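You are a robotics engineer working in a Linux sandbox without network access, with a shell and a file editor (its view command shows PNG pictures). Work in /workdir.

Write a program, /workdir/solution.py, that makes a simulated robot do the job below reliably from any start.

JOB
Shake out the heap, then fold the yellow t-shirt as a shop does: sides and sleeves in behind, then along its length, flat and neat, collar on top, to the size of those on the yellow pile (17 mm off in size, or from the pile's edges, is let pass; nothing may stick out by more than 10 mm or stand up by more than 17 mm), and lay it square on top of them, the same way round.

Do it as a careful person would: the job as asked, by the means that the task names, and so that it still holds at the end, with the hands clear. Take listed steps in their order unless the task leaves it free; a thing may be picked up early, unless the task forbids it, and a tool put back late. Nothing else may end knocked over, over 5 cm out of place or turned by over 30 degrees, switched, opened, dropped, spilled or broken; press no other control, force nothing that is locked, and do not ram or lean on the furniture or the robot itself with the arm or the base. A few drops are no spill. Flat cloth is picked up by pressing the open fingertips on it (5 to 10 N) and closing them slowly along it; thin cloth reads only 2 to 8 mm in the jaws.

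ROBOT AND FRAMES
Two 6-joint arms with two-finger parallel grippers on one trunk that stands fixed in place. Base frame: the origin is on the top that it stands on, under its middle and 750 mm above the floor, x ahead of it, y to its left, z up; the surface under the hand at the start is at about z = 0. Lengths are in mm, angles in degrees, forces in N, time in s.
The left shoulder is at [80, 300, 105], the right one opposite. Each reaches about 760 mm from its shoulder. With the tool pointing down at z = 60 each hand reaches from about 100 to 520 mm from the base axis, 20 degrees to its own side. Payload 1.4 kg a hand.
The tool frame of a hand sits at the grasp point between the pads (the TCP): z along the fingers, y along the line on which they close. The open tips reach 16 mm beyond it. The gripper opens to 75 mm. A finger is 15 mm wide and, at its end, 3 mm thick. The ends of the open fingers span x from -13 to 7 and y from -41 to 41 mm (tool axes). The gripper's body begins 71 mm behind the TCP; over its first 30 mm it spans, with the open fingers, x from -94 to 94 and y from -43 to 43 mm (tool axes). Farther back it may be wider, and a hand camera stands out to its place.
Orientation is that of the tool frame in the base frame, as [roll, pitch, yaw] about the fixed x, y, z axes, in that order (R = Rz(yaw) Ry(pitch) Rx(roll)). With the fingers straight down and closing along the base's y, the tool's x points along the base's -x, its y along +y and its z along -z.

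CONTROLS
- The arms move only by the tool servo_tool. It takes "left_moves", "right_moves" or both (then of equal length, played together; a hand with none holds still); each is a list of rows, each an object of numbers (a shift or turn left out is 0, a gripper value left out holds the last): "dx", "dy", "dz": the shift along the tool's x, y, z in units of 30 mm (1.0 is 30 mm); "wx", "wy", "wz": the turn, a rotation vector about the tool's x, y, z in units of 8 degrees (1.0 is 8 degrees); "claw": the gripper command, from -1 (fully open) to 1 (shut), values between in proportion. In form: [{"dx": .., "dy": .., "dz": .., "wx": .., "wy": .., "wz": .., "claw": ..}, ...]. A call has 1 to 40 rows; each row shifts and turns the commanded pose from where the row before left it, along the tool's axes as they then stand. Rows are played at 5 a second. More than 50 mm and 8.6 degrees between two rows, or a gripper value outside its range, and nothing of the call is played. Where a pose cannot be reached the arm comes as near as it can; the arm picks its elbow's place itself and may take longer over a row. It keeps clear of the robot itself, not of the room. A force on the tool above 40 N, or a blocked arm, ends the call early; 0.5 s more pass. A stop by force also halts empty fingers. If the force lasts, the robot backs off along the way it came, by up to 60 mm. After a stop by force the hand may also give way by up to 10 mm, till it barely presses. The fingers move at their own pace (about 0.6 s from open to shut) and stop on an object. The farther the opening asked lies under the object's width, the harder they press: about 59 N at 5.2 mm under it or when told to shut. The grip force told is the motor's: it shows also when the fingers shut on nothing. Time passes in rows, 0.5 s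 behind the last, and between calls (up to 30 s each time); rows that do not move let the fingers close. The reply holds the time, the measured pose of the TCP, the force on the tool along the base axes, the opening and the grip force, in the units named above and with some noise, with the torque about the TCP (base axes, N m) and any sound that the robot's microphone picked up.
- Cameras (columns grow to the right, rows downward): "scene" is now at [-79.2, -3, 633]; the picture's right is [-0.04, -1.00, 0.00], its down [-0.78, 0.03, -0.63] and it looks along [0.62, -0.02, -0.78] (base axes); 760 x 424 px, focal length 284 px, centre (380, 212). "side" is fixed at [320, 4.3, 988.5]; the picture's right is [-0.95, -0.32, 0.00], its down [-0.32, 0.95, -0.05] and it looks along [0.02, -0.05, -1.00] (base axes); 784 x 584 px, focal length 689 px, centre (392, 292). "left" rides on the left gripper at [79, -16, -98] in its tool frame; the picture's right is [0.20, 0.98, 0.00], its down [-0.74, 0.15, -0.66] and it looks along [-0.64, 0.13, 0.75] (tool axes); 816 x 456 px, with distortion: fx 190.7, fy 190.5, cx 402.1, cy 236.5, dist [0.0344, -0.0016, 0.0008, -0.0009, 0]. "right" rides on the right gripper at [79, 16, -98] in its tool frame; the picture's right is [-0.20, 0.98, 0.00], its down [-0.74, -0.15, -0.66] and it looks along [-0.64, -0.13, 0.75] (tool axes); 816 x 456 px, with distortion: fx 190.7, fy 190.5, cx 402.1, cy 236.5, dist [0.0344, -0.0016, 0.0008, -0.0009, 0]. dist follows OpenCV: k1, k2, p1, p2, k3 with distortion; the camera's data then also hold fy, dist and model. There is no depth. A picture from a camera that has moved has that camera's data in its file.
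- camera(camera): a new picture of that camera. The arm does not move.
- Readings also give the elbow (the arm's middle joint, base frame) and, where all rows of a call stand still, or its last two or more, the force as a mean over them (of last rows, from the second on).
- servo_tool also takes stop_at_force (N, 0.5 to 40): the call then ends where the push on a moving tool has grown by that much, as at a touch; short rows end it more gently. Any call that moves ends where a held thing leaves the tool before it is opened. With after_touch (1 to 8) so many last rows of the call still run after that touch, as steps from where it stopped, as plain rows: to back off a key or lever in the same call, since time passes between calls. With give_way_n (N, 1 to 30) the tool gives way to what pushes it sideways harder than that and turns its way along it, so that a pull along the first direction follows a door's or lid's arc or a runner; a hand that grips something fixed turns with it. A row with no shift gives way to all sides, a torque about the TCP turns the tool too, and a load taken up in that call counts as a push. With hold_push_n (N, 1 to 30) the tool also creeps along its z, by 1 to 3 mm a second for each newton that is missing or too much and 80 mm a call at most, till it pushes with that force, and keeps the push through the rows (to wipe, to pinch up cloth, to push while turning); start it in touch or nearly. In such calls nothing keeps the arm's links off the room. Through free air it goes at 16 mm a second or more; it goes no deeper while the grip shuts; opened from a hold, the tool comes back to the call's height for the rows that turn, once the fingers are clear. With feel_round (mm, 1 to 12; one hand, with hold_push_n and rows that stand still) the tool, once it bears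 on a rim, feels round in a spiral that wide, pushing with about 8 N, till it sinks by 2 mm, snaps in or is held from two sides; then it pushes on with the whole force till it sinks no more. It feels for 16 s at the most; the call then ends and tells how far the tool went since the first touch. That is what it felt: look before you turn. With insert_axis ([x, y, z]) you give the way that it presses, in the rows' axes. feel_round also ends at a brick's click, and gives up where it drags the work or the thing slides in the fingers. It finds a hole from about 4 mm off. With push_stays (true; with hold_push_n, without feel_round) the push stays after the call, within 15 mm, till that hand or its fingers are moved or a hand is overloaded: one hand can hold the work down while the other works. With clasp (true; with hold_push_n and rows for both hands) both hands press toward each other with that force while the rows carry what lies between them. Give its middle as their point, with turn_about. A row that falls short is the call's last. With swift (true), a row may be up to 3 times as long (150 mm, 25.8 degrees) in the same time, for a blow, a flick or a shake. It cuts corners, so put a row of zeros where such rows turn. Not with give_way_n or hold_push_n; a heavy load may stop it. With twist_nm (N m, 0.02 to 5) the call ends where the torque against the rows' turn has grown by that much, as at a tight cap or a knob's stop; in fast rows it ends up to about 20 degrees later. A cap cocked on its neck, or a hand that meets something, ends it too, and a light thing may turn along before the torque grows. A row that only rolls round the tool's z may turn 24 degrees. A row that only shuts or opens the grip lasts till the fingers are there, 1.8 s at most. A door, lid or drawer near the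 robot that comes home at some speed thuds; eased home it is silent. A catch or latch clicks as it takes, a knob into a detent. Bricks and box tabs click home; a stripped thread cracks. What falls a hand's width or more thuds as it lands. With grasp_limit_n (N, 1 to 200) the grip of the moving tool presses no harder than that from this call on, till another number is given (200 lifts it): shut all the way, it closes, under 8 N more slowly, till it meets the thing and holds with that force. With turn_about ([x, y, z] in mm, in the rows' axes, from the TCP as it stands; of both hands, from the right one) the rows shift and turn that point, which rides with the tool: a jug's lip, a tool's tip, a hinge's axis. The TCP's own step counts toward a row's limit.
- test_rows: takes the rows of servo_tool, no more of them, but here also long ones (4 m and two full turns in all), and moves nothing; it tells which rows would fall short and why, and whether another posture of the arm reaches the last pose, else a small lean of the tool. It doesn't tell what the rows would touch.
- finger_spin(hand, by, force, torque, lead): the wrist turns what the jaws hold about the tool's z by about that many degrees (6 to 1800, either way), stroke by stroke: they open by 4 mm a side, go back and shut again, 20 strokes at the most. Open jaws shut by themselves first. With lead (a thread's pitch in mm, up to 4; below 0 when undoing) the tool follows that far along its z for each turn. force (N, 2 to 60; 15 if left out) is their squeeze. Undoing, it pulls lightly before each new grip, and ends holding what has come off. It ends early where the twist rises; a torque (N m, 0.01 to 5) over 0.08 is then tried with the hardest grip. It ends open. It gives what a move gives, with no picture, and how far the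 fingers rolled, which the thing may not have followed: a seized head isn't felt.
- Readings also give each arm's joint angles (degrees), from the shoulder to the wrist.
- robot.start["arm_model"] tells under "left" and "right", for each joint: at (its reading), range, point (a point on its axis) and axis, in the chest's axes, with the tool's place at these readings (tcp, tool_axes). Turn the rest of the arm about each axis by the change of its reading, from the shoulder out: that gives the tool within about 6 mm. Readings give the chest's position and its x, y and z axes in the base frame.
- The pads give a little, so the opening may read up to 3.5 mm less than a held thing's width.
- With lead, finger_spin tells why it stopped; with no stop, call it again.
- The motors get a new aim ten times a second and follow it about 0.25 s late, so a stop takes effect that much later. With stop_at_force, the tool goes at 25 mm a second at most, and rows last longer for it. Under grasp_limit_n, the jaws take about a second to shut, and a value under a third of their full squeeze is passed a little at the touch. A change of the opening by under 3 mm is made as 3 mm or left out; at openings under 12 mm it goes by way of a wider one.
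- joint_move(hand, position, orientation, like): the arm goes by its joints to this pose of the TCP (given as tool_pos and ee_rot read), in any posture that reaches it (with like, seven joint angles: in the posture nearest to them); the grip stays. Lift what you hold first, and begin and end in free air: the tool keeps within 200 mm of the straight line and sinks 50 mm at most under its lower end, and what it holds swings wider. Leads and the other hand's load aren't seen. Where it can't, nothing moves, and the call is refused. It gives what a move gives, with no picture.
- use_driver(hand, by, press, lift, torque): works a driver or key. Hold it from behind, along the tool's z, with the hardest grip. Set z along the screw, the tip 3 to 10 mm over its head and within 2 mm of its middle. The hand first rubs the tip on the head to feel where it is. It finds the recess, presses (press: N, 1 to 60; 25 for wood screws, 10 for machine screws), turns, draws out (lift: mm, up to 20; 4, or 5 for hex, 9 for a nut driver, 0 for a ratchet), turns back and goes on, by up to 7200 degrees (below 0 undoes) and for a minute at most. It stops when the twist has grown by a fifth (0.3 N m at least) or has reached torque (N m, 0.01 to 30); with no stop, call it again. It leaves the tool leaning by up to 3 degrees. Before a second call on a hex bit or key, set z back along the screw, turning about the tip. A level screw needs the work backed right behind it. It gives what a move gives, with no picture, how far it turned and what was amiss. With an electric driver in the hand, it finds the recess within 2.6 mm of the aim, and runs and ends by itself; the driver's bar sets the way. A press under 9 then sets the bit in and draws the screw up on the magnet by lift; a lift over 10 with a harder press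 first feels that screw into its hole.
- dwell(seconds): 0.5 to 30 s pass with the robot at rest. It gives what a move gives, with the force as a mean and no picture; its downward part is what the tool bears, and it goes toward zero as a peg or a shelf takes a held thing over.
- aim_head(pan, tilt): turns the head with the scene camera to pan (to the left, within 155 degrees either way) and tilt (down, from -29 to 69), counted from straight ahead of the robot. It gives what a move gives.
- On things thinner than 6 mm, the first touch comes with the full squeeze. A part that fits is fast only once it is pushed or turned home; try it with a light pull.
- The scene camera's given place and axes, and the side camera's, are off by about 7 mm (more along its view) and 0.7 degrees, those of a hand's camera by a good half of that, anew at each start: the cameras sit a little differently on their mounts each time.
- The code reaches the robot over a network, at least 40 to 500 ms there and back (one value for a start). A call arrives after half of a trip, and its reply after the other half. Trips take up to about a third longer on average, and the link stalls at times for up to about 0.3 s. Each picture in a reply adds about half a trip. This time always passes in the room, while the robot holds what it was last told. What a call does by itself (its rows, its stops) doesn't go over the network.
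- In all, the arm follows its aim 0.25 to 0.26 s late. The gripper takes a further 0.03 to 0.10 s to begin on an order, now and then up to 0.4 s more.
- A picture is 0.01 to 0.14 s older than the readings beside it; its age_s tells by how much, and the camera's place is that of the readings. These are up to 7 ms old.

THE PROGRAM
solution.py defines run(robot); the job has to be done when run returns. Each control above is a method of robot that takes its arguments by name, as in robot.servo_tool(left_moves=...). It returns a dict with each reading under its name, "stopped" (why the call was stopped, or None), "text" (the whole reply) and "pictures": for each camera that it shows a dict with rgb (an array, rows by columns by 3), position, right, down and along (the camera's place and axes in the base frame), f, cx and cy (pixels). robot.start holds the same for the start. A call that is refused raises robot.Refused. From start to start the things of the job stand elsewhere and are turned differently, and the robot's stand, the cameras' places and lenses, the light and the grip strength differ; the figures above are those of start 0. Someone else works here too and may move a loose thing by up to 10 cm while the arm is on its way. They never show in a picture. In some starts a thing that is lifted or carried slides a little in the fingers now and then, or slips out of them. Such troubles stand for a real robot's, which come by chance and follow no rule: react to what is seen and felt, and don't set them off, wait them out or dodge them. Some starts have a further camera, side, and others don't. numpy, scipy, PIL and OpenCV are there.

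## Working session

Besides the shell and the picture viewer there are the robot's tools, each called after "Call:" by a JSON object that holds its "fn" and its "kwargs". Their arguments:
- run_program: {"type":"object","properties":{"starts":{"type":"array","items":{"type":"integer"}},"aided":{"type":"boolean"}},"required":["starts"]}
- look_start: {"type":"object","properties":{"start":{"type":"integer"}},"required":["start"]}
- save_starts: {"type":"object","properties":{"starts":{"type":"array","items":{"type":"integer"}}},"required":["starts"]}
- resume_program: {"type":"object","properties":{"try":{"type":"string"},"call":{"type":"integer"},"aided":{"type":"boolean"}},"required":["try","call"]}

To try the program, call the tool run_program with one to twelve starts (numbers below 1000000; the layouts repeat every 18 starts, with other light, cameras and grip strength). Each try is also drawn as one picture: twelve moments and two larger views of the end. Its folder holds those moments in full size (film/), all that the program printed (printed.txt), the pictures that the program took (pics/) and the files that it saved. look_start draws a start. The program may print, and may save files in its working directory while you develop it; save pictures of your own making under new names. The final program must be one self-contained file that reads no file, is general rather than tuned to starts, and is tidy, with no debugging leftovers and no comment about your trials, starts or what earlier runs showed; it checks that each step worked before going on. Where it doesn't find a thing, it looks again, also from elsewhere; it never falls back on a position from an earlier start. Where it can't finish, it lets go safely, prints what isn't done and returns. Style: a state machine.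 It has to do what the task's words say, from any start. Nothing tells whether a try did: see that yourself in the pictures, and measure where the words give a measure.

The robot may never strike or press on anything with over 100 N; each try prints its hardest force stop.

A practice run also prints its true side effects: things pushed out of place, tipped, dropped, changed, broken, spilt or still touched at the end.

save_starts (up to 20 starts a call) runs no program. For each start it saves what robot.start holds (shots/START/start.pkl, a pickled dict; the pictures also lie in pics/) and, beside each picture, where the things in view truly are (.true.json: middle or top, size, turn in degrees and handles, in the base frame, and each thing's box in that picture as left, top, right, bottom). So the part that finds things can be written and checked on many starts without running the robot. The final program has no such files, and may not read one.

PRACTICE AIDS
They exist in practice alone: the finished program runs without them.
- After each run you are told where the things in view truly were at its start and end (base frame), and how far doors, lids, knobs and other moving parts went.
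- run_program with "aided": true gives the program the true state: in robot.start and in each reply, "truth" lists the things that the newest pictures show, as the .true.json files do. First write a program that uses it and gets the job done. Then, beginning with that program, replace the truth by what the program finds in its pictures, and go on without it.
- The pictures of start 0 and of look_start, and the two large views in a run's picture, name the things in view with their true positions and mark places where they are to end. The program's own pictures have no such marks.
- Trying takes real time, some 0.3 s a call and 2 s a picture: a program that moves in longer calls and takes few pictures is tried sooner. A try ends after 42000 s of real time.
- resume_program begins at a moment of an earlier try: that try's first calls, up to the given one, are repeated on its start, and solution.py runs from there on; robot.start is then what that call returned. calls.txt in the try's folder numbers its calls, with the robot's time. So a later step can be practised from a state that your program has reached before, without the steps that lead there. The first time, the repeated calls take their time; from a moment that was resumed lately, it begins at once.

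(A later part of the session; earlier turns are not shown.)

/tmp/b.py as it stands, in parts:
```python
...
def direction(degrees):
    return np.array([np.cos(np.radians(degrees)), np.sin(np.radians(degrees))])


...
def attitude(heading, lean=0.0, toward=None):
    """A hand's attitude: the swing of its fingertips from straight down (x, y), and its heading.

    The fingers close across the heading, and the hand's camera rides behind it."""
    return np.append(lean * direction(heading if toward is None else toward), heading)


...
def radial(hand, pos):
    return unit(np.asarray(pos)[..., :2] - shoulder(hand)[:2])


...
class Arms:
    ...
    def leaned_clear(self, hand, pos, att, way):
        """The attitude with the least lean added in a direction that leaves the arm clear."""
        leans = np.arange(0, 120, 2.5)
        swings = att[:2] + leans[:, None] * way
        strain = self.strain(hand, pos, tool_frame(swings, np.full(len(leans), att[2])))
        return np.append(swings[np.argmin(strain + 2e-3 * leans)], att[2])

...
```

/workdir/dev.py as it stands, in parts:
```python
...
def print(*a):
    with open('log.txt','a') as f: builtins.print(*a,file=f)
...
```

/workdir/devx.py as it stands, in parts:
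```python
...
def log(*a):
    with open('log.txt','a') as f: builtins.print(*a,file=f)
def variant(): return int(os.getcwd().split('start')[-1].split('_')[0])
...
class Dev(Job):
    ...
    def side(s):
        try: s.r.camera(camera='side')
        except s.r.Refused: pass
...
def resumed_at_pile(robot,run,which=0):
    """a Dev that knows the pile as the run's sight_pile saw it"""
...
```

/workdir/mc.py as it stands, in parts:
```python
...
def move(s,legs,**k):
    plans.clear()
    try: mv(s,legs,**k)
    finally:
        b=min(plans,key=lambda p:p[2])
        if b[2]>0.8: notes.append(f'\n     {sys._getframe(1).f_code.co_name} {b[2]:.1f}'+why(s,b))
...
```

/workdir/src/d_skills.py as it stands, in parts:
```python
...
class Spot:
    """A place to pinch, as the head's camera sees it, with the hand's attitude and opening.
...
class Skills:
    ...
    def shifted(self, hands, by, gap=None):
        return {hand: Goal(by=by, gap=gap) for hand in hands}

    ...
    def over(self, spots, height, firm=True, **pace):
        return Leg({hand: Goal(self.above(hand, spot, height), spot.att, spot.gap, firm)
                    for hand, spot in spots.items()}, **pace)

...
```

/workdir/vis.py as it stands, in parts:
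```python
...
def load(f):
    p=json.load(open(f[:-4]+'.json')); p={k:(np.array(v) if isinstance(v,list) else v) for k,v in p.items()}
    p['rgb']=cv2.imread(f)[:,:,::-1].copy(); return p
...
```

```bash
cd /workdir && cat src/b_motion.py && cat devx.py
```

```text
# ------------------------------------------------------------------ moving

OPEN_GAP = 75.0
EXTRA_LEAN = np.arange(-30.0, 116.0, 5.0)
EXTRA_TWIST = np.arange(-48.0, 49.0, 8.0)
SLACK_WANTED, GAP_WANTED = 7.0, 18.0
DETOURS = ((130.0, 20.0), (200.0, 60.0), (60.0, 110.0))


class Trouble(Exception):
    """A step did not work; the state machine looks afresh."""


class Blocked(Trouble):
    """The arms have no clear way for a move."""


class Goal:
    """Where a hand is to be at the end of a leg. What is None stays; a firm attitude is not to be bent."""

    def __init__(self, pos=None, att=None, gap=None, firm=False, by=(0.0, 0.0, 0.0)):
        self.pos, self.att, self.gap, self.firm, self.by = pos, att, gap, firm, by

    def pose_from(self, pos, att):
        return (pos if self.pos is None else self.pos) + self.by, att if self.att is None else self.att


class Leg:
    """A straight piece of a move, for one or both hands, at so many mm a row. A free leg may take a detour."""

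    def __init__(self, goals, pace=46.0, rows=1, free=False):
        self.goals, self.pace, self.rows, self.free = goals, pace, rows, free


def radial(hand, pos):
    return unit(np.asarray(pos)[..., :2] - shoulder(hand)[:2])


def rows_needed(track, pace):
    """For each step of a track, the share of a row that its shift or its turn takes."""
    frames = tool_frame(track[:, 3:5], track[:, 5])
    turns = np.linalg.norm(rotation_vector(np.swapaxes(frames[:-1], 1, 2) @ frames[1:]), axis=1)
    return np.maximum(np.linalg.norm(np.diff(track[:, :3], axis=0), axis=1) / pace, turns / 8.3)


class Arms:
    """Plans and plays moves in the base frame, and keeps track of the commanded poses."""

    def __init__(self, robot):
        self.robot = robot
        self.reading = robot.start
        self.pos, self.att, self.gap = {}, {}, {}
        self.walls = []
        for hand in HANDS:
            self.adopt_reading(hand)

    def tcp(self, hand):
        return np.array(self.reading[hand + "_tool_pos"], float)

    def frame(self, hand):
        return Rotation.from_euler("xyz", self.reading[hand + "_ee_rot"], degrees=True).as_matrix()

    def opening(self, hand):
        return self.reading[hand + "_finger_gap"]

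    def squeeze(self, hand):
        return self.reading[hand + "_grip_force"]

    def lag(self, hand):
        return np.linalg.norm(self.tcp(hand) - self.pos[hand])

    def adopt_reading(self, hand):
        self.pos[hand], self.att[hand] = self.tcp(hand), attitude_of(self.frame(hand))
        self.gap[hand] = min(self.opening(hand), OPEN_GAP) if self.opening(hand) > 14 else 0.0

    def strain(self, hand, pos, frame, other=None):
        """How far poses fall short of the wanted room to the joint limits, the robot and the room; 0 is fine."""
        slack, balls = solve_arm(hand, pos, frame)
        gap = body_gap(hand, balls)
        if other is not None:
            gap = np.minimum(gap, ball_gap(balls, other))
        gap = np.minimum(gap, (balls[..., 3:, 2] - BALL_RADII[3:]).min(-1))
        for normal, offset in self.walls:
            gap = np.minimum(gap, (offset - balls[..., :2] @ normal - np.minimum(BALL_RADII, 56)).min(-1))
        return np.maximum(np.maximum((SLACK_WANTED - slack) / SLACK_WANTED, (GAP_WANTED - gap) / GAP_WANTED), 0)

    def leaned_clear(self, hand, pos, att, way):
        """The attitude with the least lean added in a direction that leaves the arm clear."""
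        leans = np.arange(0, 120, 2.5)
        swings = att[:2] + leans[:, None] * way
        strain = self.strain(hand, pos, tool_frame(swings, np.full(len(leans), att[2])))
        return np.append(swings[np.argmin(strain + 2e-3 * leans)], att[2])

    def goal(self, hand, pos):
        """A goal at which the hand leans away from its shoulder, the more the higher it is."""
        return Goal(pos, attitude(bearing(radial(hand, pos)), max(0.21 * (pos[2] - 105), 10.0)))

    def stance(self, wishes, play=45.0):
        """For hands that are to pinch at (place, heading, swing): the nearest clear attitudes with level fingertips."""
        turns, leans = (a.ravel() for a in np.meshgrid(np.linspace(-play, play, 19), np.arange(-10.0, 51.0, 5.0)))
        options = []
        for hand, (xy, heading, swing) in wishes.items():
            atts = np.array([attitude(heading + turn, lean) for turn, lean in zip(turns, leans)]) + at(swing, 0.0)
            frames = tool_frame(atts[:, :2], atts[:, 2])
            strain = np.max([self.strain(hand, at(xy, z), frames) for z in (TIP, 55.0)], 0)
            cost = 12 * strain + 12 * strain ** 2 + (turns / 30) ** 2 + (leans / 30) ** 2
            best = np.argsort(cost)[:170]
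            options.append((atts[best], cost[best], solve_arm(hand, at(xy, TIP), frames[best])[1]))
        if len(options) == 1:
            return dict(zip(wishes, options[0][0]))
        (atts, cost, balls), (other_atts, other_cost, other_balls) = options
        crowding = np.maximum(1.4 - ball_gap(balls[:, None], other_balls) / GAP_WANTED, 0)
        total = cost[:, None] + other_cost + 12 * crowding + 12 * crowding ** 2
        first, second = np.unravel_index(total.argmin(), total.shape)
        return dict(zip(wishes, (atts[first], other_atts[second])))

    def sample(self, legs, start):
        """Cuts legs into short steps: for each hand the positions, the attitudes wished and their firmness."""
        hands = [hand for hand in HANDS if any(hand in leg.goals for leg in legs)]
        track = {hand: [np.concatenate([*start[hand], [1.0]])] for hand in hands}
        ends = []
        for leg in legs:
            last, new = {hand: track[hand][-1] for hand in hands}, {}
            for hand in hands:
                goal = leg.goals.get(hand, Goal(firm=last[hand][6] > 0))
                new[hand] = np.concatenate([*goal.pose_from(last[hand][:3], last[hand][3:6]), [float(goal.firm)]])
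                if not goal.firm:
                    new[hand][3:6] = self.leaned_clear(hand, new[hand][:3], new[hand][3:6], radial(hand, new[hand]))
                was, now = (bearing(radial(hand, row[:3])) for row in (last[hand], new[hand]))
                new[hand][5] = last[hand][5] + wrap(now - was) + wrap(new[hand][5] - now) - wrap(last[hand][5] - was)
            steps = int(max(max(np.linalg.norm(new[hand][:3] - last[hand][:3]) / 14,
                                np.linalg.norm(new[hand][3:6] - last[hand][3:6]) / 7) for hand in hands)) + 1
            for hand in hands:
                rows = np.linspace(last[hand], new[hand], steps + 1)[1:]
                rows[:-1, 6] = min(last[hand][6], new[hand][6]) if len(ends) else 0.0
                track[hand].extend(rows)
            ends.append(len(track[hands[0]]) - 1)
        return {hand: np.array(rows) for hand, rows in track.items()}, ends

    def ease(self, hand, track, other):
        """Leans and twists the hand along a track, as little as will keep the arm clear."""
        pos, att = track[:, :3], track[:, 3:6]
        if self.strain(hand, pos, tool_frame(att[:, :2], att[:, 2]), other)[1:].max() == 0:
            return att
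        out = radial(hand, pos)
        swing = att[:, None, None, :2] + EXTRA_LEAN[:, None, None] * out[:, None, None, :]
        frames = tool_frame(swing, att[:, None, None, 2] + EXTRA_TWIST).astype(np.float32)
        strain = self.strain(hand, pos[:, None, None, :], frames, None if other is None else other[:, None, None])
        bent = (EXTRA_LEAN[:, None] / 40) ** 2 + (EXTRA_TWIST / 25) ** 2
        cost = 40 * strain + 60 * strain ** 2 + bent * (1 + 3000 * track[:, 6, None, None])
        total, moves = cost[0] + 1e6 * bent, []
        shifts = [(i, j) for i in (0, -1, 1) for j in (0, -1, 1)]
        for step_cost in cost[1:]:
            padded = np.pad(total, 1, constant_values=1e12)
            options = np.stack([padded[1 + i:1 + i + bent.shape[0], 1 + j:1 + j + bent.shape[1]]
                                + 0.3 * (abs(i) + abs(j)) for i, j in shifts])
            moves.append(options.argmin(0))
            total = options.min(0) + step_cost
        cells = [np.array(np.unravel_index(total.argmin(), total.shape))]
        for move in moves[::-1]:
            cells.append(cells[-1] + shifts[move[tuple(cells[-1])]])
        cells = np.array(cells[::-1])
        extra = np.stack([EXTRA_LEAN[cells[:, 0]], EXTRA_TWIST[cells[:, 1]]], -1)
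        loose = np.flatnonzero(track[:-1, 6] == 0)
        extra[loose] = (extra[loose - 1] + 2 * extra[loose] + extra[loose + 1]) / 4
        return att + np.column_stack([extra[:, :1] * out, extra[:, 1]])

    def plan(self, legs, start=None):
        """Returns the tracks of the hands that move, the steps at which the legs end, and the worst strain."""
        start = start or {hand: (self.pos[hand], self.att[hand]) for hand in HANDS}
        tracks, ends = self.sample(legs, start)

        def arm_along(hand):
            if hand not in tracks:
                pos, att = start[hand]
                return np.repeat(solve_arm(hand, pos, tool_frame(att[:2], att[2]))[1][None], ends[-1] + 1, 0)
            track = tracks[hand]
            return solve_arm(hand, track[:, :3], tool_frame(track[:, 3:5], track[:, 5]))[1]

        for order, hand in enumerate(tracks):
            other = None if order == 0 and len(tracks) == 2 else arm_along(OTHER[hand])
            tracks[hand][:, 3:6] = self.ease(hand, tracks[hand], other)
        worst = 0.0
        for hand, track in tracks.items():
            strain = self.strain(hand, track[:, :3], tool_frame(track[:, 3:5], track[:, 5]), arm_along(OTHER[hand]))
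            worst = max(worst, float(np.where(strain > strain[0], strain, np.minimum(strain, 0.9))[1:].max()))
        return tracks, ends, worst

    def with_detours(self, legs, ahead, above):
        """The legs with a waypoint put into each free one, ahead of and above its end that is nearer the arm's base."""
        places, result = {hand: (self.pos[hand], self.att[hand]) for hand in HANDS}, []
        for leg in legs:
            ends = {hand: goal.pose_from(*places[hand]) for hand, goal in leg.goals.items()}
            if leg.free:
                nearer = {hand: min(places[hand], end, key=lambda pose: np.linalg.norm(pose[0] - shoulder(hand)))
                          for hand, end in ends.items()}
                result.append(Leg({hand: Goal(pos + [ahead, 0, above], att) for hand, (pos, att) in nearer.items()}))
            result.append(leg)
            places.update(ends)
        return result

    def move(self, legs, **options):
        tracks, ends, strain = self.plan(legs)
        direct = legs
        for detour in DETOURS if any(leg.free for leg in legs) else ():
            if strain > 0.6:
                longer = self.with_detours(direct, *detour)
                plan = self.plan(longer)
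                if plan[2] < strain:
                    legs, (tracks, ends, strain) = longer, plan
        if strain > 1.3:
            raise Blocked("no clear way for the arm")
        poses, gaps = {hand: [] for hand in tracks}, dict(self.gap)
        first = 0
        for leg, last in zip(legs, ends):
            effort = np.max([rows_needed(track[first:last + 1], leg.pace) for track in tracks.values()], 0)
            clock = np.concatenate([[0], np.cumsum(effort + 1e-6)])
            count = max(leg.rows, int(np.ceil(clock[-1] - 1e-3)))
            for hand, track in tracks.items():
                was, wanted = gaps[hand], leg.goals.get(hand, Goal()).gap
                gaps[hand] = was if wanted is None else wanted
                for share in np.arange(1, count + 1) / count:
                    pose = np.array([np.interp(share * clock[-1], clock, track[first:last + 1, k]) for k in range(6)])
                    poses[hand].append((pose[:3], pose[3:], was + share * (gaps[hand] - was)))
            first = last
        self.play(poses, **options)

    def rows(self, hand, poses):
        pos, frame, rows = self.pos[hand], tool_frame(self.att[hand][:2], self.att[hand][2]), []
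        for next_pos, att, gap in poses:
            next_frame = tool_frame(att[:2], att[2])
            values = [*frame.T @ (next_pos - pos) / 30, *rotation_vector(frame.T @ next_frame) / 8, 1 - 2 * gap / OPEN_GAP]
            rows.append({key: float(value) for key, value in zip(("dx", "dy", "dz", "wx", "wy", "wz", "claw"), values)})
            pos, frame = next_pos, next_frame
        return rows

    def play(self, poses, **options):
        """Takes hands through poses, each a position, an attitude and an opening; goes on after a row that falls short."""
        played, count = 0, len(next(iter(poses.values())))
        while played < count:
            moves = {hand + "_moves": self.rows(hand, poses[hand][played:played + 40]) for hand in poses}
            self.reading = self.robot.servo_tool(**moves, **options)
            if self.reading["stopped"]:
                for hand in poses:
                    self.adopt_reading(hand)
                raise Trouble("a move was stopped")
            short = re.search(r"out of reach.*?rows? (\d+)", self.reading["text"])
            played = min(played + (int(short[1]) if short else 40), count)
            for hand in poses:
                self.pos[hand], self.att[hand], self.gap[hand] = poses[hand][played - 1]
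            if any(self.lag(hand) > (45 if self.pos[hand][2] < 70 else 14 if short else 38) for hand in poses):
                raise Trouble("a move ended short of its goal")

    def realign(self, hand):
        """Sends a hand that stands free to the pose that is kept for it here, should it be elsewhere."""
        if self.lag(hand) > 9:
            frame = Rotation.from_matrix(tool_frame(self.att[hand][:2], self.att[hand][2]))
            self.reading = self.robot.joint_move(hand=hand, position=self.pos[hand].tolist(),
                                                 orientation=frame.as_euler("xyz", degrees=True).tolist(),
                                                 like=self.reading[hand + "_joint angles"])
import json, time, os, builtins, glob, pickle, traceback
for _f in sorted(glob.glob('/workdir/src/[a-z]_*.py')): exec(compile(open(_f).read(),_f,'exec'))
np.set_printoptions(precision=1, suppress=True, linewidth=200)
def log(*a):
    with open('log.txt','a') as f: builtins.print(*a,file=f)
def variant(): return int(os.getcwd().split('start')[-1].split('_')[0])
def I(v): return np.round(v).astype(int).tolist()
class Spy:
    """logs every call of the robot"""
    def __init__(s,robot): s._r=robot; s.start=robot.start; s.Refused=robot.Refused; s.t0=time.time(); s.truth=robot.start.get('truth'); s.tag=''; s.arms=None; s.n=0; s.cpu=0; s.t=0
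    def thing(s,name):
        for t in s.truth or []:
            if t['name']==name: return t
    def shirt(s): return s.thing('yellow t-shirt')
    def __getattr__(s,name):
        f=getattr(s._r,name)
        def g(**k):
            cpu=time.process_time()-s.cpu; r=f(**k); s.n+=1; s.cpu=time.process_time(); s.t=r.get('t',s.t)
            if r.get('truth'): s.truth=r['truth']
            o=f" #{s.n} [{time.time()-s.t0:.0f}s t={r.get('t','')}] {'' if name=='servo_tool' else name} {k.get('camera','')}{s.tag} {r['stopped'] or ''}"; s.tag=''
            if name=='servo_tool':
                for h in HANDS:
                    if h+'_moves' in k:
                        p=np.array(r[h+'_tool_pos']); o+=f" | {h[0]}{len(k[h+'_moves'])} {I(p)}"+(f" e{I(p-s.arms.pos[h])} a{I(s.arms.att[h])}" if s.arms else '')+f" F{I(r[h+'_wrist_force'])} g{r[h+'_finger_gap']}/{r[h+'_grip_force']:.0f}"
                ex=[l for l in r['text'].split('\n') if not l.startswith(('stops so far','t:','left_','right_','chest','head pan','left joints allow','right joints allow'))]
                if ex: o+="\n   >> "+" / ".join(ex)[:400]
            t=s.shirt()
            if t and name=='camera' and k['camera'] in ('scene','side'): o+=f" {I(t['own_corners'])} n{I(t['neck'])} open {t['lies_open']} top {t['top_z']}"
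            log(o.replace(', ',',')); return r
        return g
def slot(n):
    """a distinct number for each of the runs started together"""
    for i in range(n):
        try:
            os.close(os.open(f'/workdir/slots/{i}',os.O_CREAT|os.O_EXCL)); return i
        except FileExistsError: pass
    return 0

class Stop(Exception): pass
SIDE_AFTER=('check_spread','fold_length','flatten','check_folded','check_stack')
class Dev(Job):
    """the job with logging; stops before a named state or after so many troubles"""
    stop_at=None; max_troubles=3; limit=330; unfold_limit=1e9
    def __init__(s,robot):
        r=Spy(robot); super().__init__(r); r.arms=s.arms; s.r=r; s.troubles=0
    def step(s,state):
        n=state.__name__; log(f'= {n} t={s.r.t} #{s.r.n}')
        if n in SIDE_AFTER: s.side()
        if n in ('check_folded','check_stack','fold_length','return_tray'): s.truths()
        if n==s.stop_at or s.r.t>s.limit or (s.r.t>s.unfold_limit and n in ('hang','trade','grab_heap')): raise Stop()
        return state()
    def truths(s):
        for t in s.r.truth or []:
            if 'yellow' in t['name'] or 'tray' in t['name']: log('    TRUTH',json.dumps({k:v for k,v in t.items() if k!='box'}))
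    def side(s):
        try: s.r.camera(camera='side')
        except s.r.Refused: pass
    def top(s):
        s.r.camera(camera='scene'); t=s.r.shirt(); return t and (t['top_z'],I(np.array(t['corners'])[:,2]))
    def peek(s,hands=False):
        s.side(); s.r.camera(camera='scene')
        if hands: s.r.camera(camera='left'); s.r.camera(camera='right')
    def recover(s,state,trouble,k):
        log('= TROUBLE',type(trouble).__name__,trouble,'| line',[f.name for f in traceback.extract_tb(trouble.__traceback__)][3:]); s.troubles+=1
        if s.troubles>=s.max_troubles: raise Stop()
        return super().recover(state,trouble,k)
    def look_at_hanging(s,hands):
        sh=super().look_at_hanging(hands); log(f'=   hang area {sh.area/1000:.0f}k print {sh.print_area:.0f} at {I(sh.marks.mean(0)) if len(sh.marks) else None} depths {I(sh.depths())} half {s.half_span:.0f} tilt/dep/w/over/mid {I([sh.tilt,sh.depth,sh.breadth,sh.overhang,sh.middle])}'); return sh
    def match(s,hand,view,scene,spot):
        d=super().match(hand,view,scene,spot); log(f'    match {hand} {I(spot.xy)} offset {I(s.offset[hand])} level {s.level[hand]:.0f} moved {d:.0f}'); return d
    def go(s,first=None):
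        if first: s.survey=getattr(s,first)
        try: s.run()
        except Stop: log('= STOP')
        except Exception: log('= CRASH',traceback.format_exc())
        log(f'= END t={s.r.t} real {time.time()-s.r.t0:.0f}')
def resumed(robot,pile=(337,-446,6)):
    j=Dev(robot); j.pile=Frame(pile[:2],pile[2]); j.pile_size=np.array([224,186.])
    j.edges=[(direction(a),o) for a,o in ((0,555),(90,425),(180,200),(-90,900))]; j.arms.walls=j.edges[1:3]
    return j
def guarded(f):
    def g(robot):
        try: f(robot)
        except Exception: log('= CRASH',traceback.format_exc())
    return g
def resumed_from(robot,run):
    """a Dev whose table edges and pile come from the pictures of an earlier run"""
    import sys; sys.path.insert(0,'/workdir')
    from vis import load
    j=Dev(robot); fs=sorted(glob.glob(f'/workdir/runs/{run}/pics/*_scene.png')); fs=[f for f in fs if '000_' not in f]
    it=iter(fs[:3]); j.look=lambda *a:View(load(next(it))); j.survey(); del j.look
    n=sum(l.startswith('= park_tray') for l in open(f'/workdir/runs/{run}/log.txt'))
    for k,f in enumerate(fs[3:3+min(n,2)]):
        v=View(load(f)); g=pile_guess(v,PILE_TOP); found=Folded(v,g,(PILE_TOP-6,RIM_TOP)); j.pile=found.frame; j.pile_size=np.array([found.length,found.width])+ROUNDED_EDGES
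        if k==0 and n>1: j.home=j.pile
    log('edges',[(round(bearing(e[0])),e[1]) for e in j.edges],'pile',I(j.pile.origin),round(j.pile.heading),j.pile_size)
    return j
def resumed_at_pile(robot,run,which=0):
    """a Dev that knows the pile as the run's sight_pile saw it"""
    j=resumed_from(robot,run); from vis import load; from pics import listing
    d='/workdir/runs/'+run; A=[e for e in listing(d) if e[0]=='sight_pile']; A=[e for e in A if e[1]==sorted({e[1] for e in A})[which]]
    v=View(load([e for e in A if e[2]=='scene'][0][3])); j.pile=Folded(v,pile_guess(v,PILE_TOP),(PILE_TOP-6,RIM_TOP)).frame
    j.bare=Folded(View(load([e for e in A if e[2]=='right'][0][3])),j.pile,(PILE_TOP-13,))
    txt=open(d+'/log.txt').read().split('= sight_pile')[which+1].split('= stack')[0]; off,lev={},{}
    for h,o,l in re.findall(r'felt (\w+) (\[.*?\]) (\S+)',txt): off[h]=np.array(eval(o),float); lev[h]=float(l)
    j.on_pile=(off,lev); j.nudges=0; j.steps_done=3; j.pile_level=lev['right']; return j
def in_pile(s):
    T=s.r.truth or []; t=s.r.shirt(); P=[p for p in T if p['name'].startswith('folded yellow')]
    if not t or not P: return None
    p=max(P,key=lambda t:t['centre'][2]); f=Frame(p['centre'],p['yaw']-90); c=np.array(t['corners']); c=np.c_[f.local(c),c[:,2]]
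    c=c[np.argsort(2*(c[:,0]>0)+(c[:,1]<0))]
    return f"top {t['top_z']} corners {I(c)} neck {I(f.local(np.array(t['neck'])))} centre {I(f.local(np.array(t['centre'])))} pile {p['centre'][:2]} {p['yaw']}".replace(', ',',')
def _top(s):
    s.r.camera(camera='scene'); return in_pile(s)
Dev.top=_top
```

```bash
cd /workdir && grep -v TRUTH runs/070_start249/log.txt | head -36 | cut -c1-200; cat > /tmp/n1.py <<'E'
import cv2,numpy as np
d='/workdir/runs/070_start249/pics/'
ims=[]
for n in ['214_side','225_side','236_side','247_side']:
    im=cv2.imread(d+n+'.png'); ims.append(im)
import json
j=json.load(open(d+'214_side.json')); print(j)
def proj(j,p):
    q=np.array(p)-j['position']; z=q@j['along']; return j['cx']+j['f']*(q@j['right'])/z, j['cy']+j['f']*(q@j['down'])/z
x,y=proj(j,[380,-260,50]); x=int(x);y=int(y)
top=np.hstack([cv2.resize(im[max(y-130,0):y+130,x-130:x+130],(480,480),interpolation=cv2.INTER_CUBIC) for im in ims[:3]])
b=[cv2.resize(cv2.imread(d+n+'.png'),(720,402)) for n in ['212_right','216_right']]
cv2.imwrite('/workdir/v/a.png',np.vstack([top,np.hstack(b)]))
E
python /tmp/n1.py
```

```text
edges [(-1, 502.6283242223017), (89, 523.76891571653), (179, 250.52261740848542), (-91, 856.4028363305121)] pile [286, -268] -16 [233.8 184.2]
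= check_stack t=0 #0
 #1 [2s t=] camera side  [[310,-280,54],[313,-210,51],[376,-273,69],[366,-201,67]] n[305,-243,50] open 0.26 top 78.0
 #2 [4s t=340.2]    | r14 [431,-281,285] e[159,40,-114] a[61,-6,-5] F[0,0,1] g19.6/0
 #3 [5s t=] camera right 
=   stacked bare [220, 176] print [-6, -6] over [-8, 18, -6, 10, 5] collar -11 bulge 4
 #4 [6s t=] camera scene  [[310,-280,54],[313,-210,51],[376,-273,69],[366,-201,67]] n[305,-243,50] open 0.26 top 78.0
=   truly top 78.0 corners [[-90,74,55],[-71,-109,48],[95,87,58],[113,-83,60]] neck [-92,-24] centre [15,-10] pile [397.0,-217.0] 91.0
= square_up t=340.2 #4
 #5 [7s t=342.4]    | r6 [344,-366,88] e[-91,-86,-195] a[30,13,-89] F[3,-1,2] g44.4/0
 #6 [8s t=] camera right 
    match right [345, -365] offset [-6, -4] level -3 moved 8
 #7 [20s t=345.9]    | r13 [338,-326,56] e[-6,39,-30] a[0,0,-89] F[1,0,0] g44.4/0
 #8 [22s t=] camera side  [[310,-280,54],[313,-210,51],[376,-272,70],[366,-200,67]] n[305,-242,50] open 0.26 top 78.0
 #9 [25s t=] camera scene  [[310,-280,54],[313,-210,51],[376,-272,70],[366,-200,67]] n[305,-242,50] open 0.26 top 78.0
 #10 [27s t=] camera right 
=   pushed top 78.0 corners [[-90,74,55],[-68,-108,49],[95,87,58],[113,-83,60]] neck [-92,-23] centre [15,-10] pile [397.0,-217.0] 91.0 
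 #11 [38s t=347.9]    | r4 [334,-343,130] e[-4,-17,74] a[0,0,-89] F[-2,0,-3] g44.4/0
= check_stack t=347.9 #11
 #12 [39s t=] camera side  [[310,-280,54],[313,-210,51],[376,-273,69],[366,-200,66]] n[305,-243,50] open 0.26 top 78.0
 #13 [40s t=350.1]    | r7 [431,-282,283] e[93,62,152] a[0,0,-89] F[-2,0,-2] g19.9/0
 #14 [41s t=] camera right 
=   stacked bare [220, 176] print [-6, -6] over [-8, 16, -6, 9, 5] collar -11 bulge 3
 #15 [41s t=] camera scene  [[310,-280,54],[313,-210,51],[376,-273,69],[366,-200,66]] n[305,-243,50] open 0.26 top 78.0
=   truly top 78.0 corners [[-90,74,55],[-70,-108,47],[95,87,58],[113,-83,60]] neck [-92,-24] centre [15,-10] pile [397.0,-217.0] 91.0
= square_up t=350.1 #15
 #16 [43s t=352.2]    | r6 [344,-360,86] e[-91,-80,-197] a[30,13,-89] F[3,-2,0] g43.8/0
 #17 [43s t=] camera right 
    match right [345, -363] offset [-8, -3] level -3 moved 8
 #18 [54s t=355.6]    | r13 [336,-325,56] e[-8,39,-30] a[0,0,-89] F[1,0,0] g43.8/0
 #19 [55s t=] camera side  [[310,-280,54],[313,-210,51],[376,-272,70],[366,-200,67]] n[305,-242,50] open 0.26 top 78.0
 #20 [57s t=] camera scene  [[310,-280,54],[313,-210,51],[376,-272,70],[366,-200,67]] n[305,-242,50] open 0.26 top 78.0
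 #21 [59s t=] camera right 
=   pushed top 78.0 corners [[-90,75,55],[-77,-101,49],[95,87,58],[113,-83,60]] neck [-92,-23] centre [15,-10] pile [397.0,-217.0] 91.0 
 #22 [66s t=357.5]    | r4 [336,-342,128] e[0,-17,72] a[0,0,-89] F[-1,0,-1] g43.8/0
= check_stack t=357.5 #22
{'position': [11.4, -26.0, 968.7], 'right': [0.0504, -0.9987, 0.0], 'down': [-0.9571, -0.0483, -0.2858], 'along': [0.2855, 0.0144, -0.9583], 'f': 802.3, 'cx': 392.0, 'cy': 292.0, 'age_s': 0.052}
```

View /workdir/v/a.png

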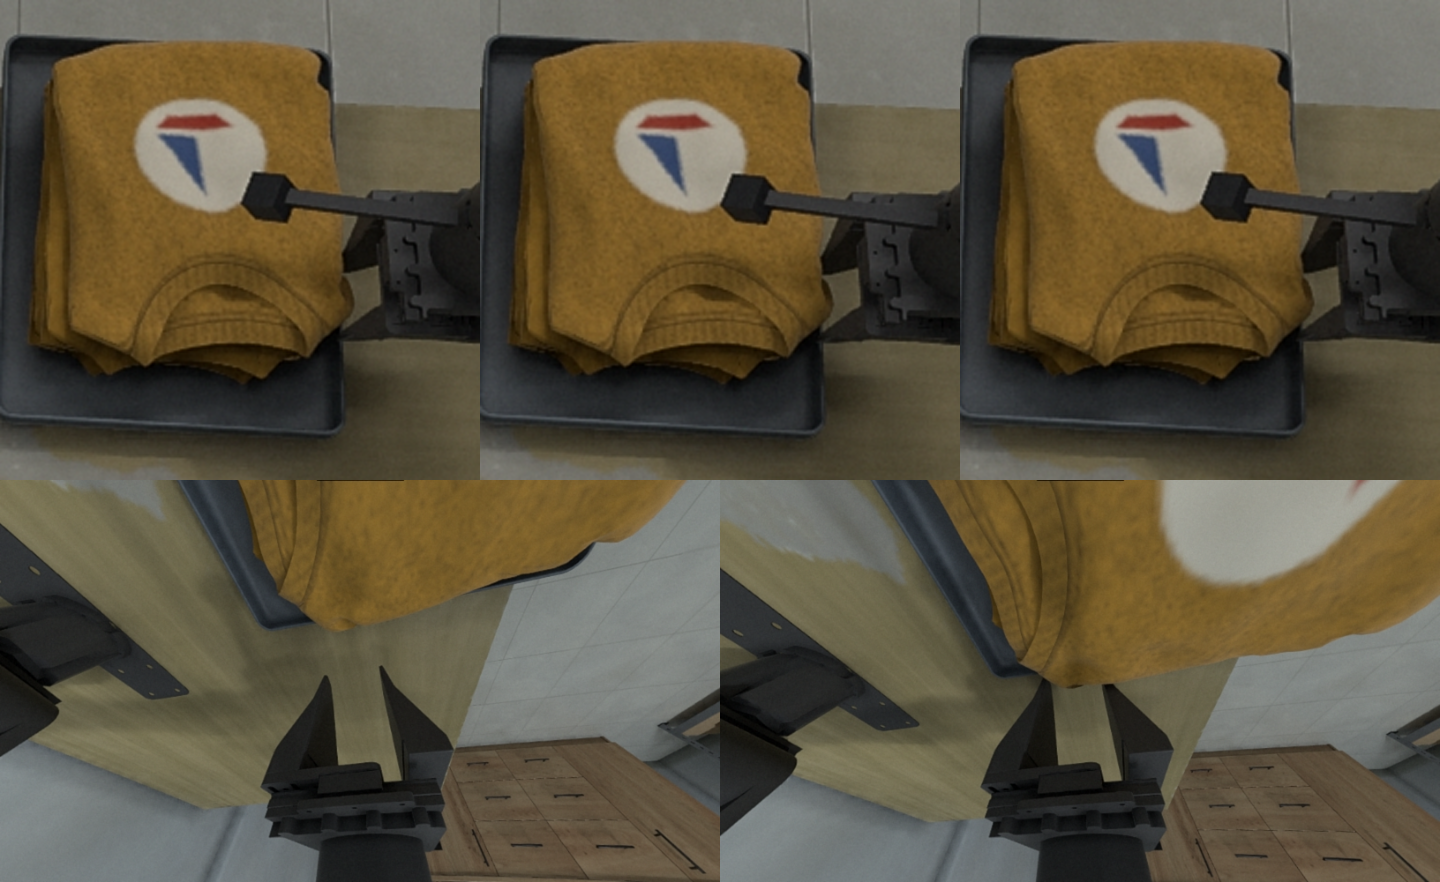

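```bash
cd /workdir && cat > solution.py <<'E'
exec(open('/workdir/devx.py').read())
@guarded
def run(robot):
    j=resumed_at_pile(robot,f'069_start{variant()}'); arms=j.arms
    j.offset,j.level=j.on_pile
    log('start',j.top(), j.on_pile)
    P=j.pile
    def push(u,v0,v1,z):
        place=P.place([u,v0]); att=arms.leaned_clear("right", at(place, PILE_TOP + 50), attitude(P.heading), radial("right", place))
        spots={"right":Spot(place,att,6.0,floor=z)}
        arms.move([j.over(spots,75,False,free=True),j.over(spots,30),j.over(spots,0.0,pace=15),Leg(j.shifted(spots,at((v1-v0)*direction(P.heading+90),0.0)),pace=6),Leg({},rows=2)])
        j.side(); log('=   pushed',u,v1,j.top())
        arms.move([Leg(j.shifted(spots,at(np.sign(v0-v1)*22*direction(P.heading+90),0.0)),pace=15),Leg(j.shifted(spots,75*UP))])
        j.side(); log('=   after',j.top())
    def slide(u,v0,v1,depth):
        place=P.place([u,v0]); att=arms.leaned_clear("right", at(place, PILE_TOP + 50), attitude(P.heading), radial("right", place))
        spots={"right":Spot(place,att,70.0,floor=PILE_TOP+8)}
        arms.move([j.over(spots,75,False,free=True),j.over(spots,30),j.over(spots,-depth,pace=10),Leg(j.shifted(spots,at((v1-v0)*direction(P.heading+90),0.0)),pace=4),Leg({},rows=2)])
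        j.side(); log('=   slid',u,v1,j.top())
        arms.move([Leg(j.shifted(spots,75*UP))])
        j.side(); log('=   after',j.top())
    push(-55,-135,-85,PILE_TOP+2)
    push(-55,-135,-72,PILE_TOP+2)
    slide(-45,-20,-2,5)
    slide(-45,-20,-2,14)
E
```

```text
(no output)
```

Call:
{"fn": "resume_program", "kwargs": {"try": "069_start249", "call": 171, "aided": true}}

```text
start 249: the program ran to its end; ended at 360 s after 25 calls; force stops 0; side effects: rs tray was pushed out of place; picture: runs/071_start249/film.png
truly, at the start (base frame, mm): yellow t-shirt middle [335.0, 71.0, 33.0], its own corners (two of the hem, then the upper outer ends) [[356.0, 85.0, 1.0], [331.0, 39.0, 2.0], [340.0, -20.0, 1.0], [303.0, 132.0, 1.0]], the middle of its top edge [328.0, 45.0, 69.0], 18% lying open; folded yellow t-shirt middle [286.0, -261.0, 35.0], turned 74.0 degrees; folded yellow t-shirt middle [287.0, -254.0, 14.0], turned 72.0 degrees; stock tray middle [286.0, -258.0, 11.0], turned 73.0 degrees
truly, at the end (base frame, mm): yellow t-shirt middle [415.0, -212.0, 59.0], its own corners (two of the hem, then the upper outer ends) [[305.0, -248.0, 55.0], [319.0, -179.0, 51.0], [370.0, -249.0, 70.0], [373.0, -179.0, 66.0]], the middle of its top edge [305.0, -210.0, 48.0], 27% lying open; folded yellow t-shirt middle [401.0, -202.0, 35.0], turned 83.0 degrees; folded yellow t-shirt middle [399.0, -198.0, 14.0], turned 84.0 degrees; stock tray middle [395.0, -213.0, 11.0], turned 90.0 degrees
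```

```bash
cd /workdir && grep -v "TRUTH\|camera" runs/071_start249/log.txt | cut -c1-220; ls runs/071_start249/pics | grep side.png; cat > /tmp/n1.py <<'E'
import cv2,numpy as np,glob,sys,json
d=glob.glob(f'/workdir/runs/{sys.argv[1]}_*')[0]+'/pics/'
fs=sorted(glob.glob(d+'*_side.png'))
j=json.load(open(fs[0][:-3]+'json'))
def proj(j,p):
    q=np.array(p)-j['position']; z=q@j['along']; return j['cx']+j['f']*(q@j['right'])/z, j['cy']+j['f']*(q@j['down'])/z
x,y=proj(j,[390,-230,50]); x=int(x);y=int(y)
T=[cv2.resize(cv2.copyMakeBorder(cv2.imread(f),200,200,200,200,0)[y+60:y+340,x+60:x+340],(380,380),interpolation=cv2.INTER_CUBIC) for f in fs]
while len(T)%4: T.append(T[0]*0)
cv2.imwrite('/workdir/v/a.png',np.vstack([np.hstack(T[i:i+4]) for i in range(0,len(T),4)]))
E
python /tmp/n1.py 071
```

```text
edges [(-1, 502.6283242223017), (89, 523.76891571653), (179, 250.52261740848542), (-91, 856.4028363305121)] pile [286, -268] -16 [233.8 184.2]
start top 78.0 corners [[-90,74,55],[-71,-109,48],[95,87,58],[113,-83,60]] neck [-92,-24] centre [15,-10] pile [397.0,-217.0] 91.0 ({'right': array([5., 4.]), 'left': array([1., 6.])}, {'right': -3.0, 'left': 2.0})
 #2 [23s t=341.8]    | r22 [345,-310,62] e[73,11,-338] a[61,-6,-5] F[1,-1,1] g5.2/0
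=   pushed -55 -85 top 79.0 corners [[-89,74,55],[-84,-90,48],[96,86,57],[113,-84,60]] neck [-92,-23] centre [16,-10] pile [399.0,-209.0] 87.0
 #5 [38s t=343.5]    | r4 [345,-331,135] e[-1,-23,74] a[0,0,1] F[-4,1,-2] g5.2/0
=   after top 78.0 corners [[-89,74,55],[-83,-93,49],[96,86,58],[113,-84,60]] neck [-92,-24] centre [16,-10] pile [399.0,-209.0] 87.0
 #8 [63s t=347.8]    | r17 [344,-298,62] e[-3,32,-74] a[0,0,1] F[0,-1,0] g5.2/0
=   pushed -55 -72 top 80.0 corners [[-88,75,55],[-84,-89,48],[96,87,57],[113,-84,60]] neck [-92,-22] centre [16,-9] pile [401.0,-202.0] 83.0
 #11 [84s t=349.5]    | r4 [345,-316,138] e[-1,-21,76] a[0,0,1] F[-3,1,-3] g5.2/0
=   after top 78.0 corners [[-88,75,55],[-82,-93,50],[96,87,57],[113,-83,60]] neck [-92,-23] centre [16,-10] pile [401.0,-202.0] 83.0
 #14 [130s t=353.3]    | r14 [355,-232,70] e[9,85,-66] a[0,0,1] F[-1,-2,3] g70.0/0
=   slid -45 -2 top 79.0 corners [[-88,77,55],[-99,-76,53],[95,87,59],[109,-83,63]] neck [-94,-20] centre [14,-8] pile [401.0,-202.0] 83.0
 #17 [148s t=354.6]    | r2 [354,-226,139] e[-1,-1,77] a[0,0,1] F[-5,-1,-2] g70.3/0
=   after top 78.0 corners [[-88,78,55],[-70,-104,57],[96,87,58],[110,-84,61]] neck [-93,-20] centre [15,-8] pile [401.0,-202.0] 83.0
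 #20 [195s t=358.3]    | r14 [355,-235,68] e[0,-10,-69] a[0,0,1] F[-1,-3,8] g70.0/0
=   slid -45 -2 top 78.0 corners [[-88,77,55],[-99,-76,51],[94,87,60],[109,-83,63]] neck [-95,-20] centre [14,-8] pile [401.0,-202.0] 83.0
 #23 [215s t=359.6]    | r2 [354,-227,125] e[0,-2,72] a[0,0,1] F[-4,-2,-2] g70.3/0
=   after top 79.0 corners [[-88,78,55],[-70,-103,60],[95,87,58],[110,-84,61]] neck [-94,-20] centre [15,-8] pile [401.0,-202.0] 83.0
209_side.png
212_side.png
215_side.png
218_side.png
221_side.png
224_side.png
227_side.png
230_side.png
```

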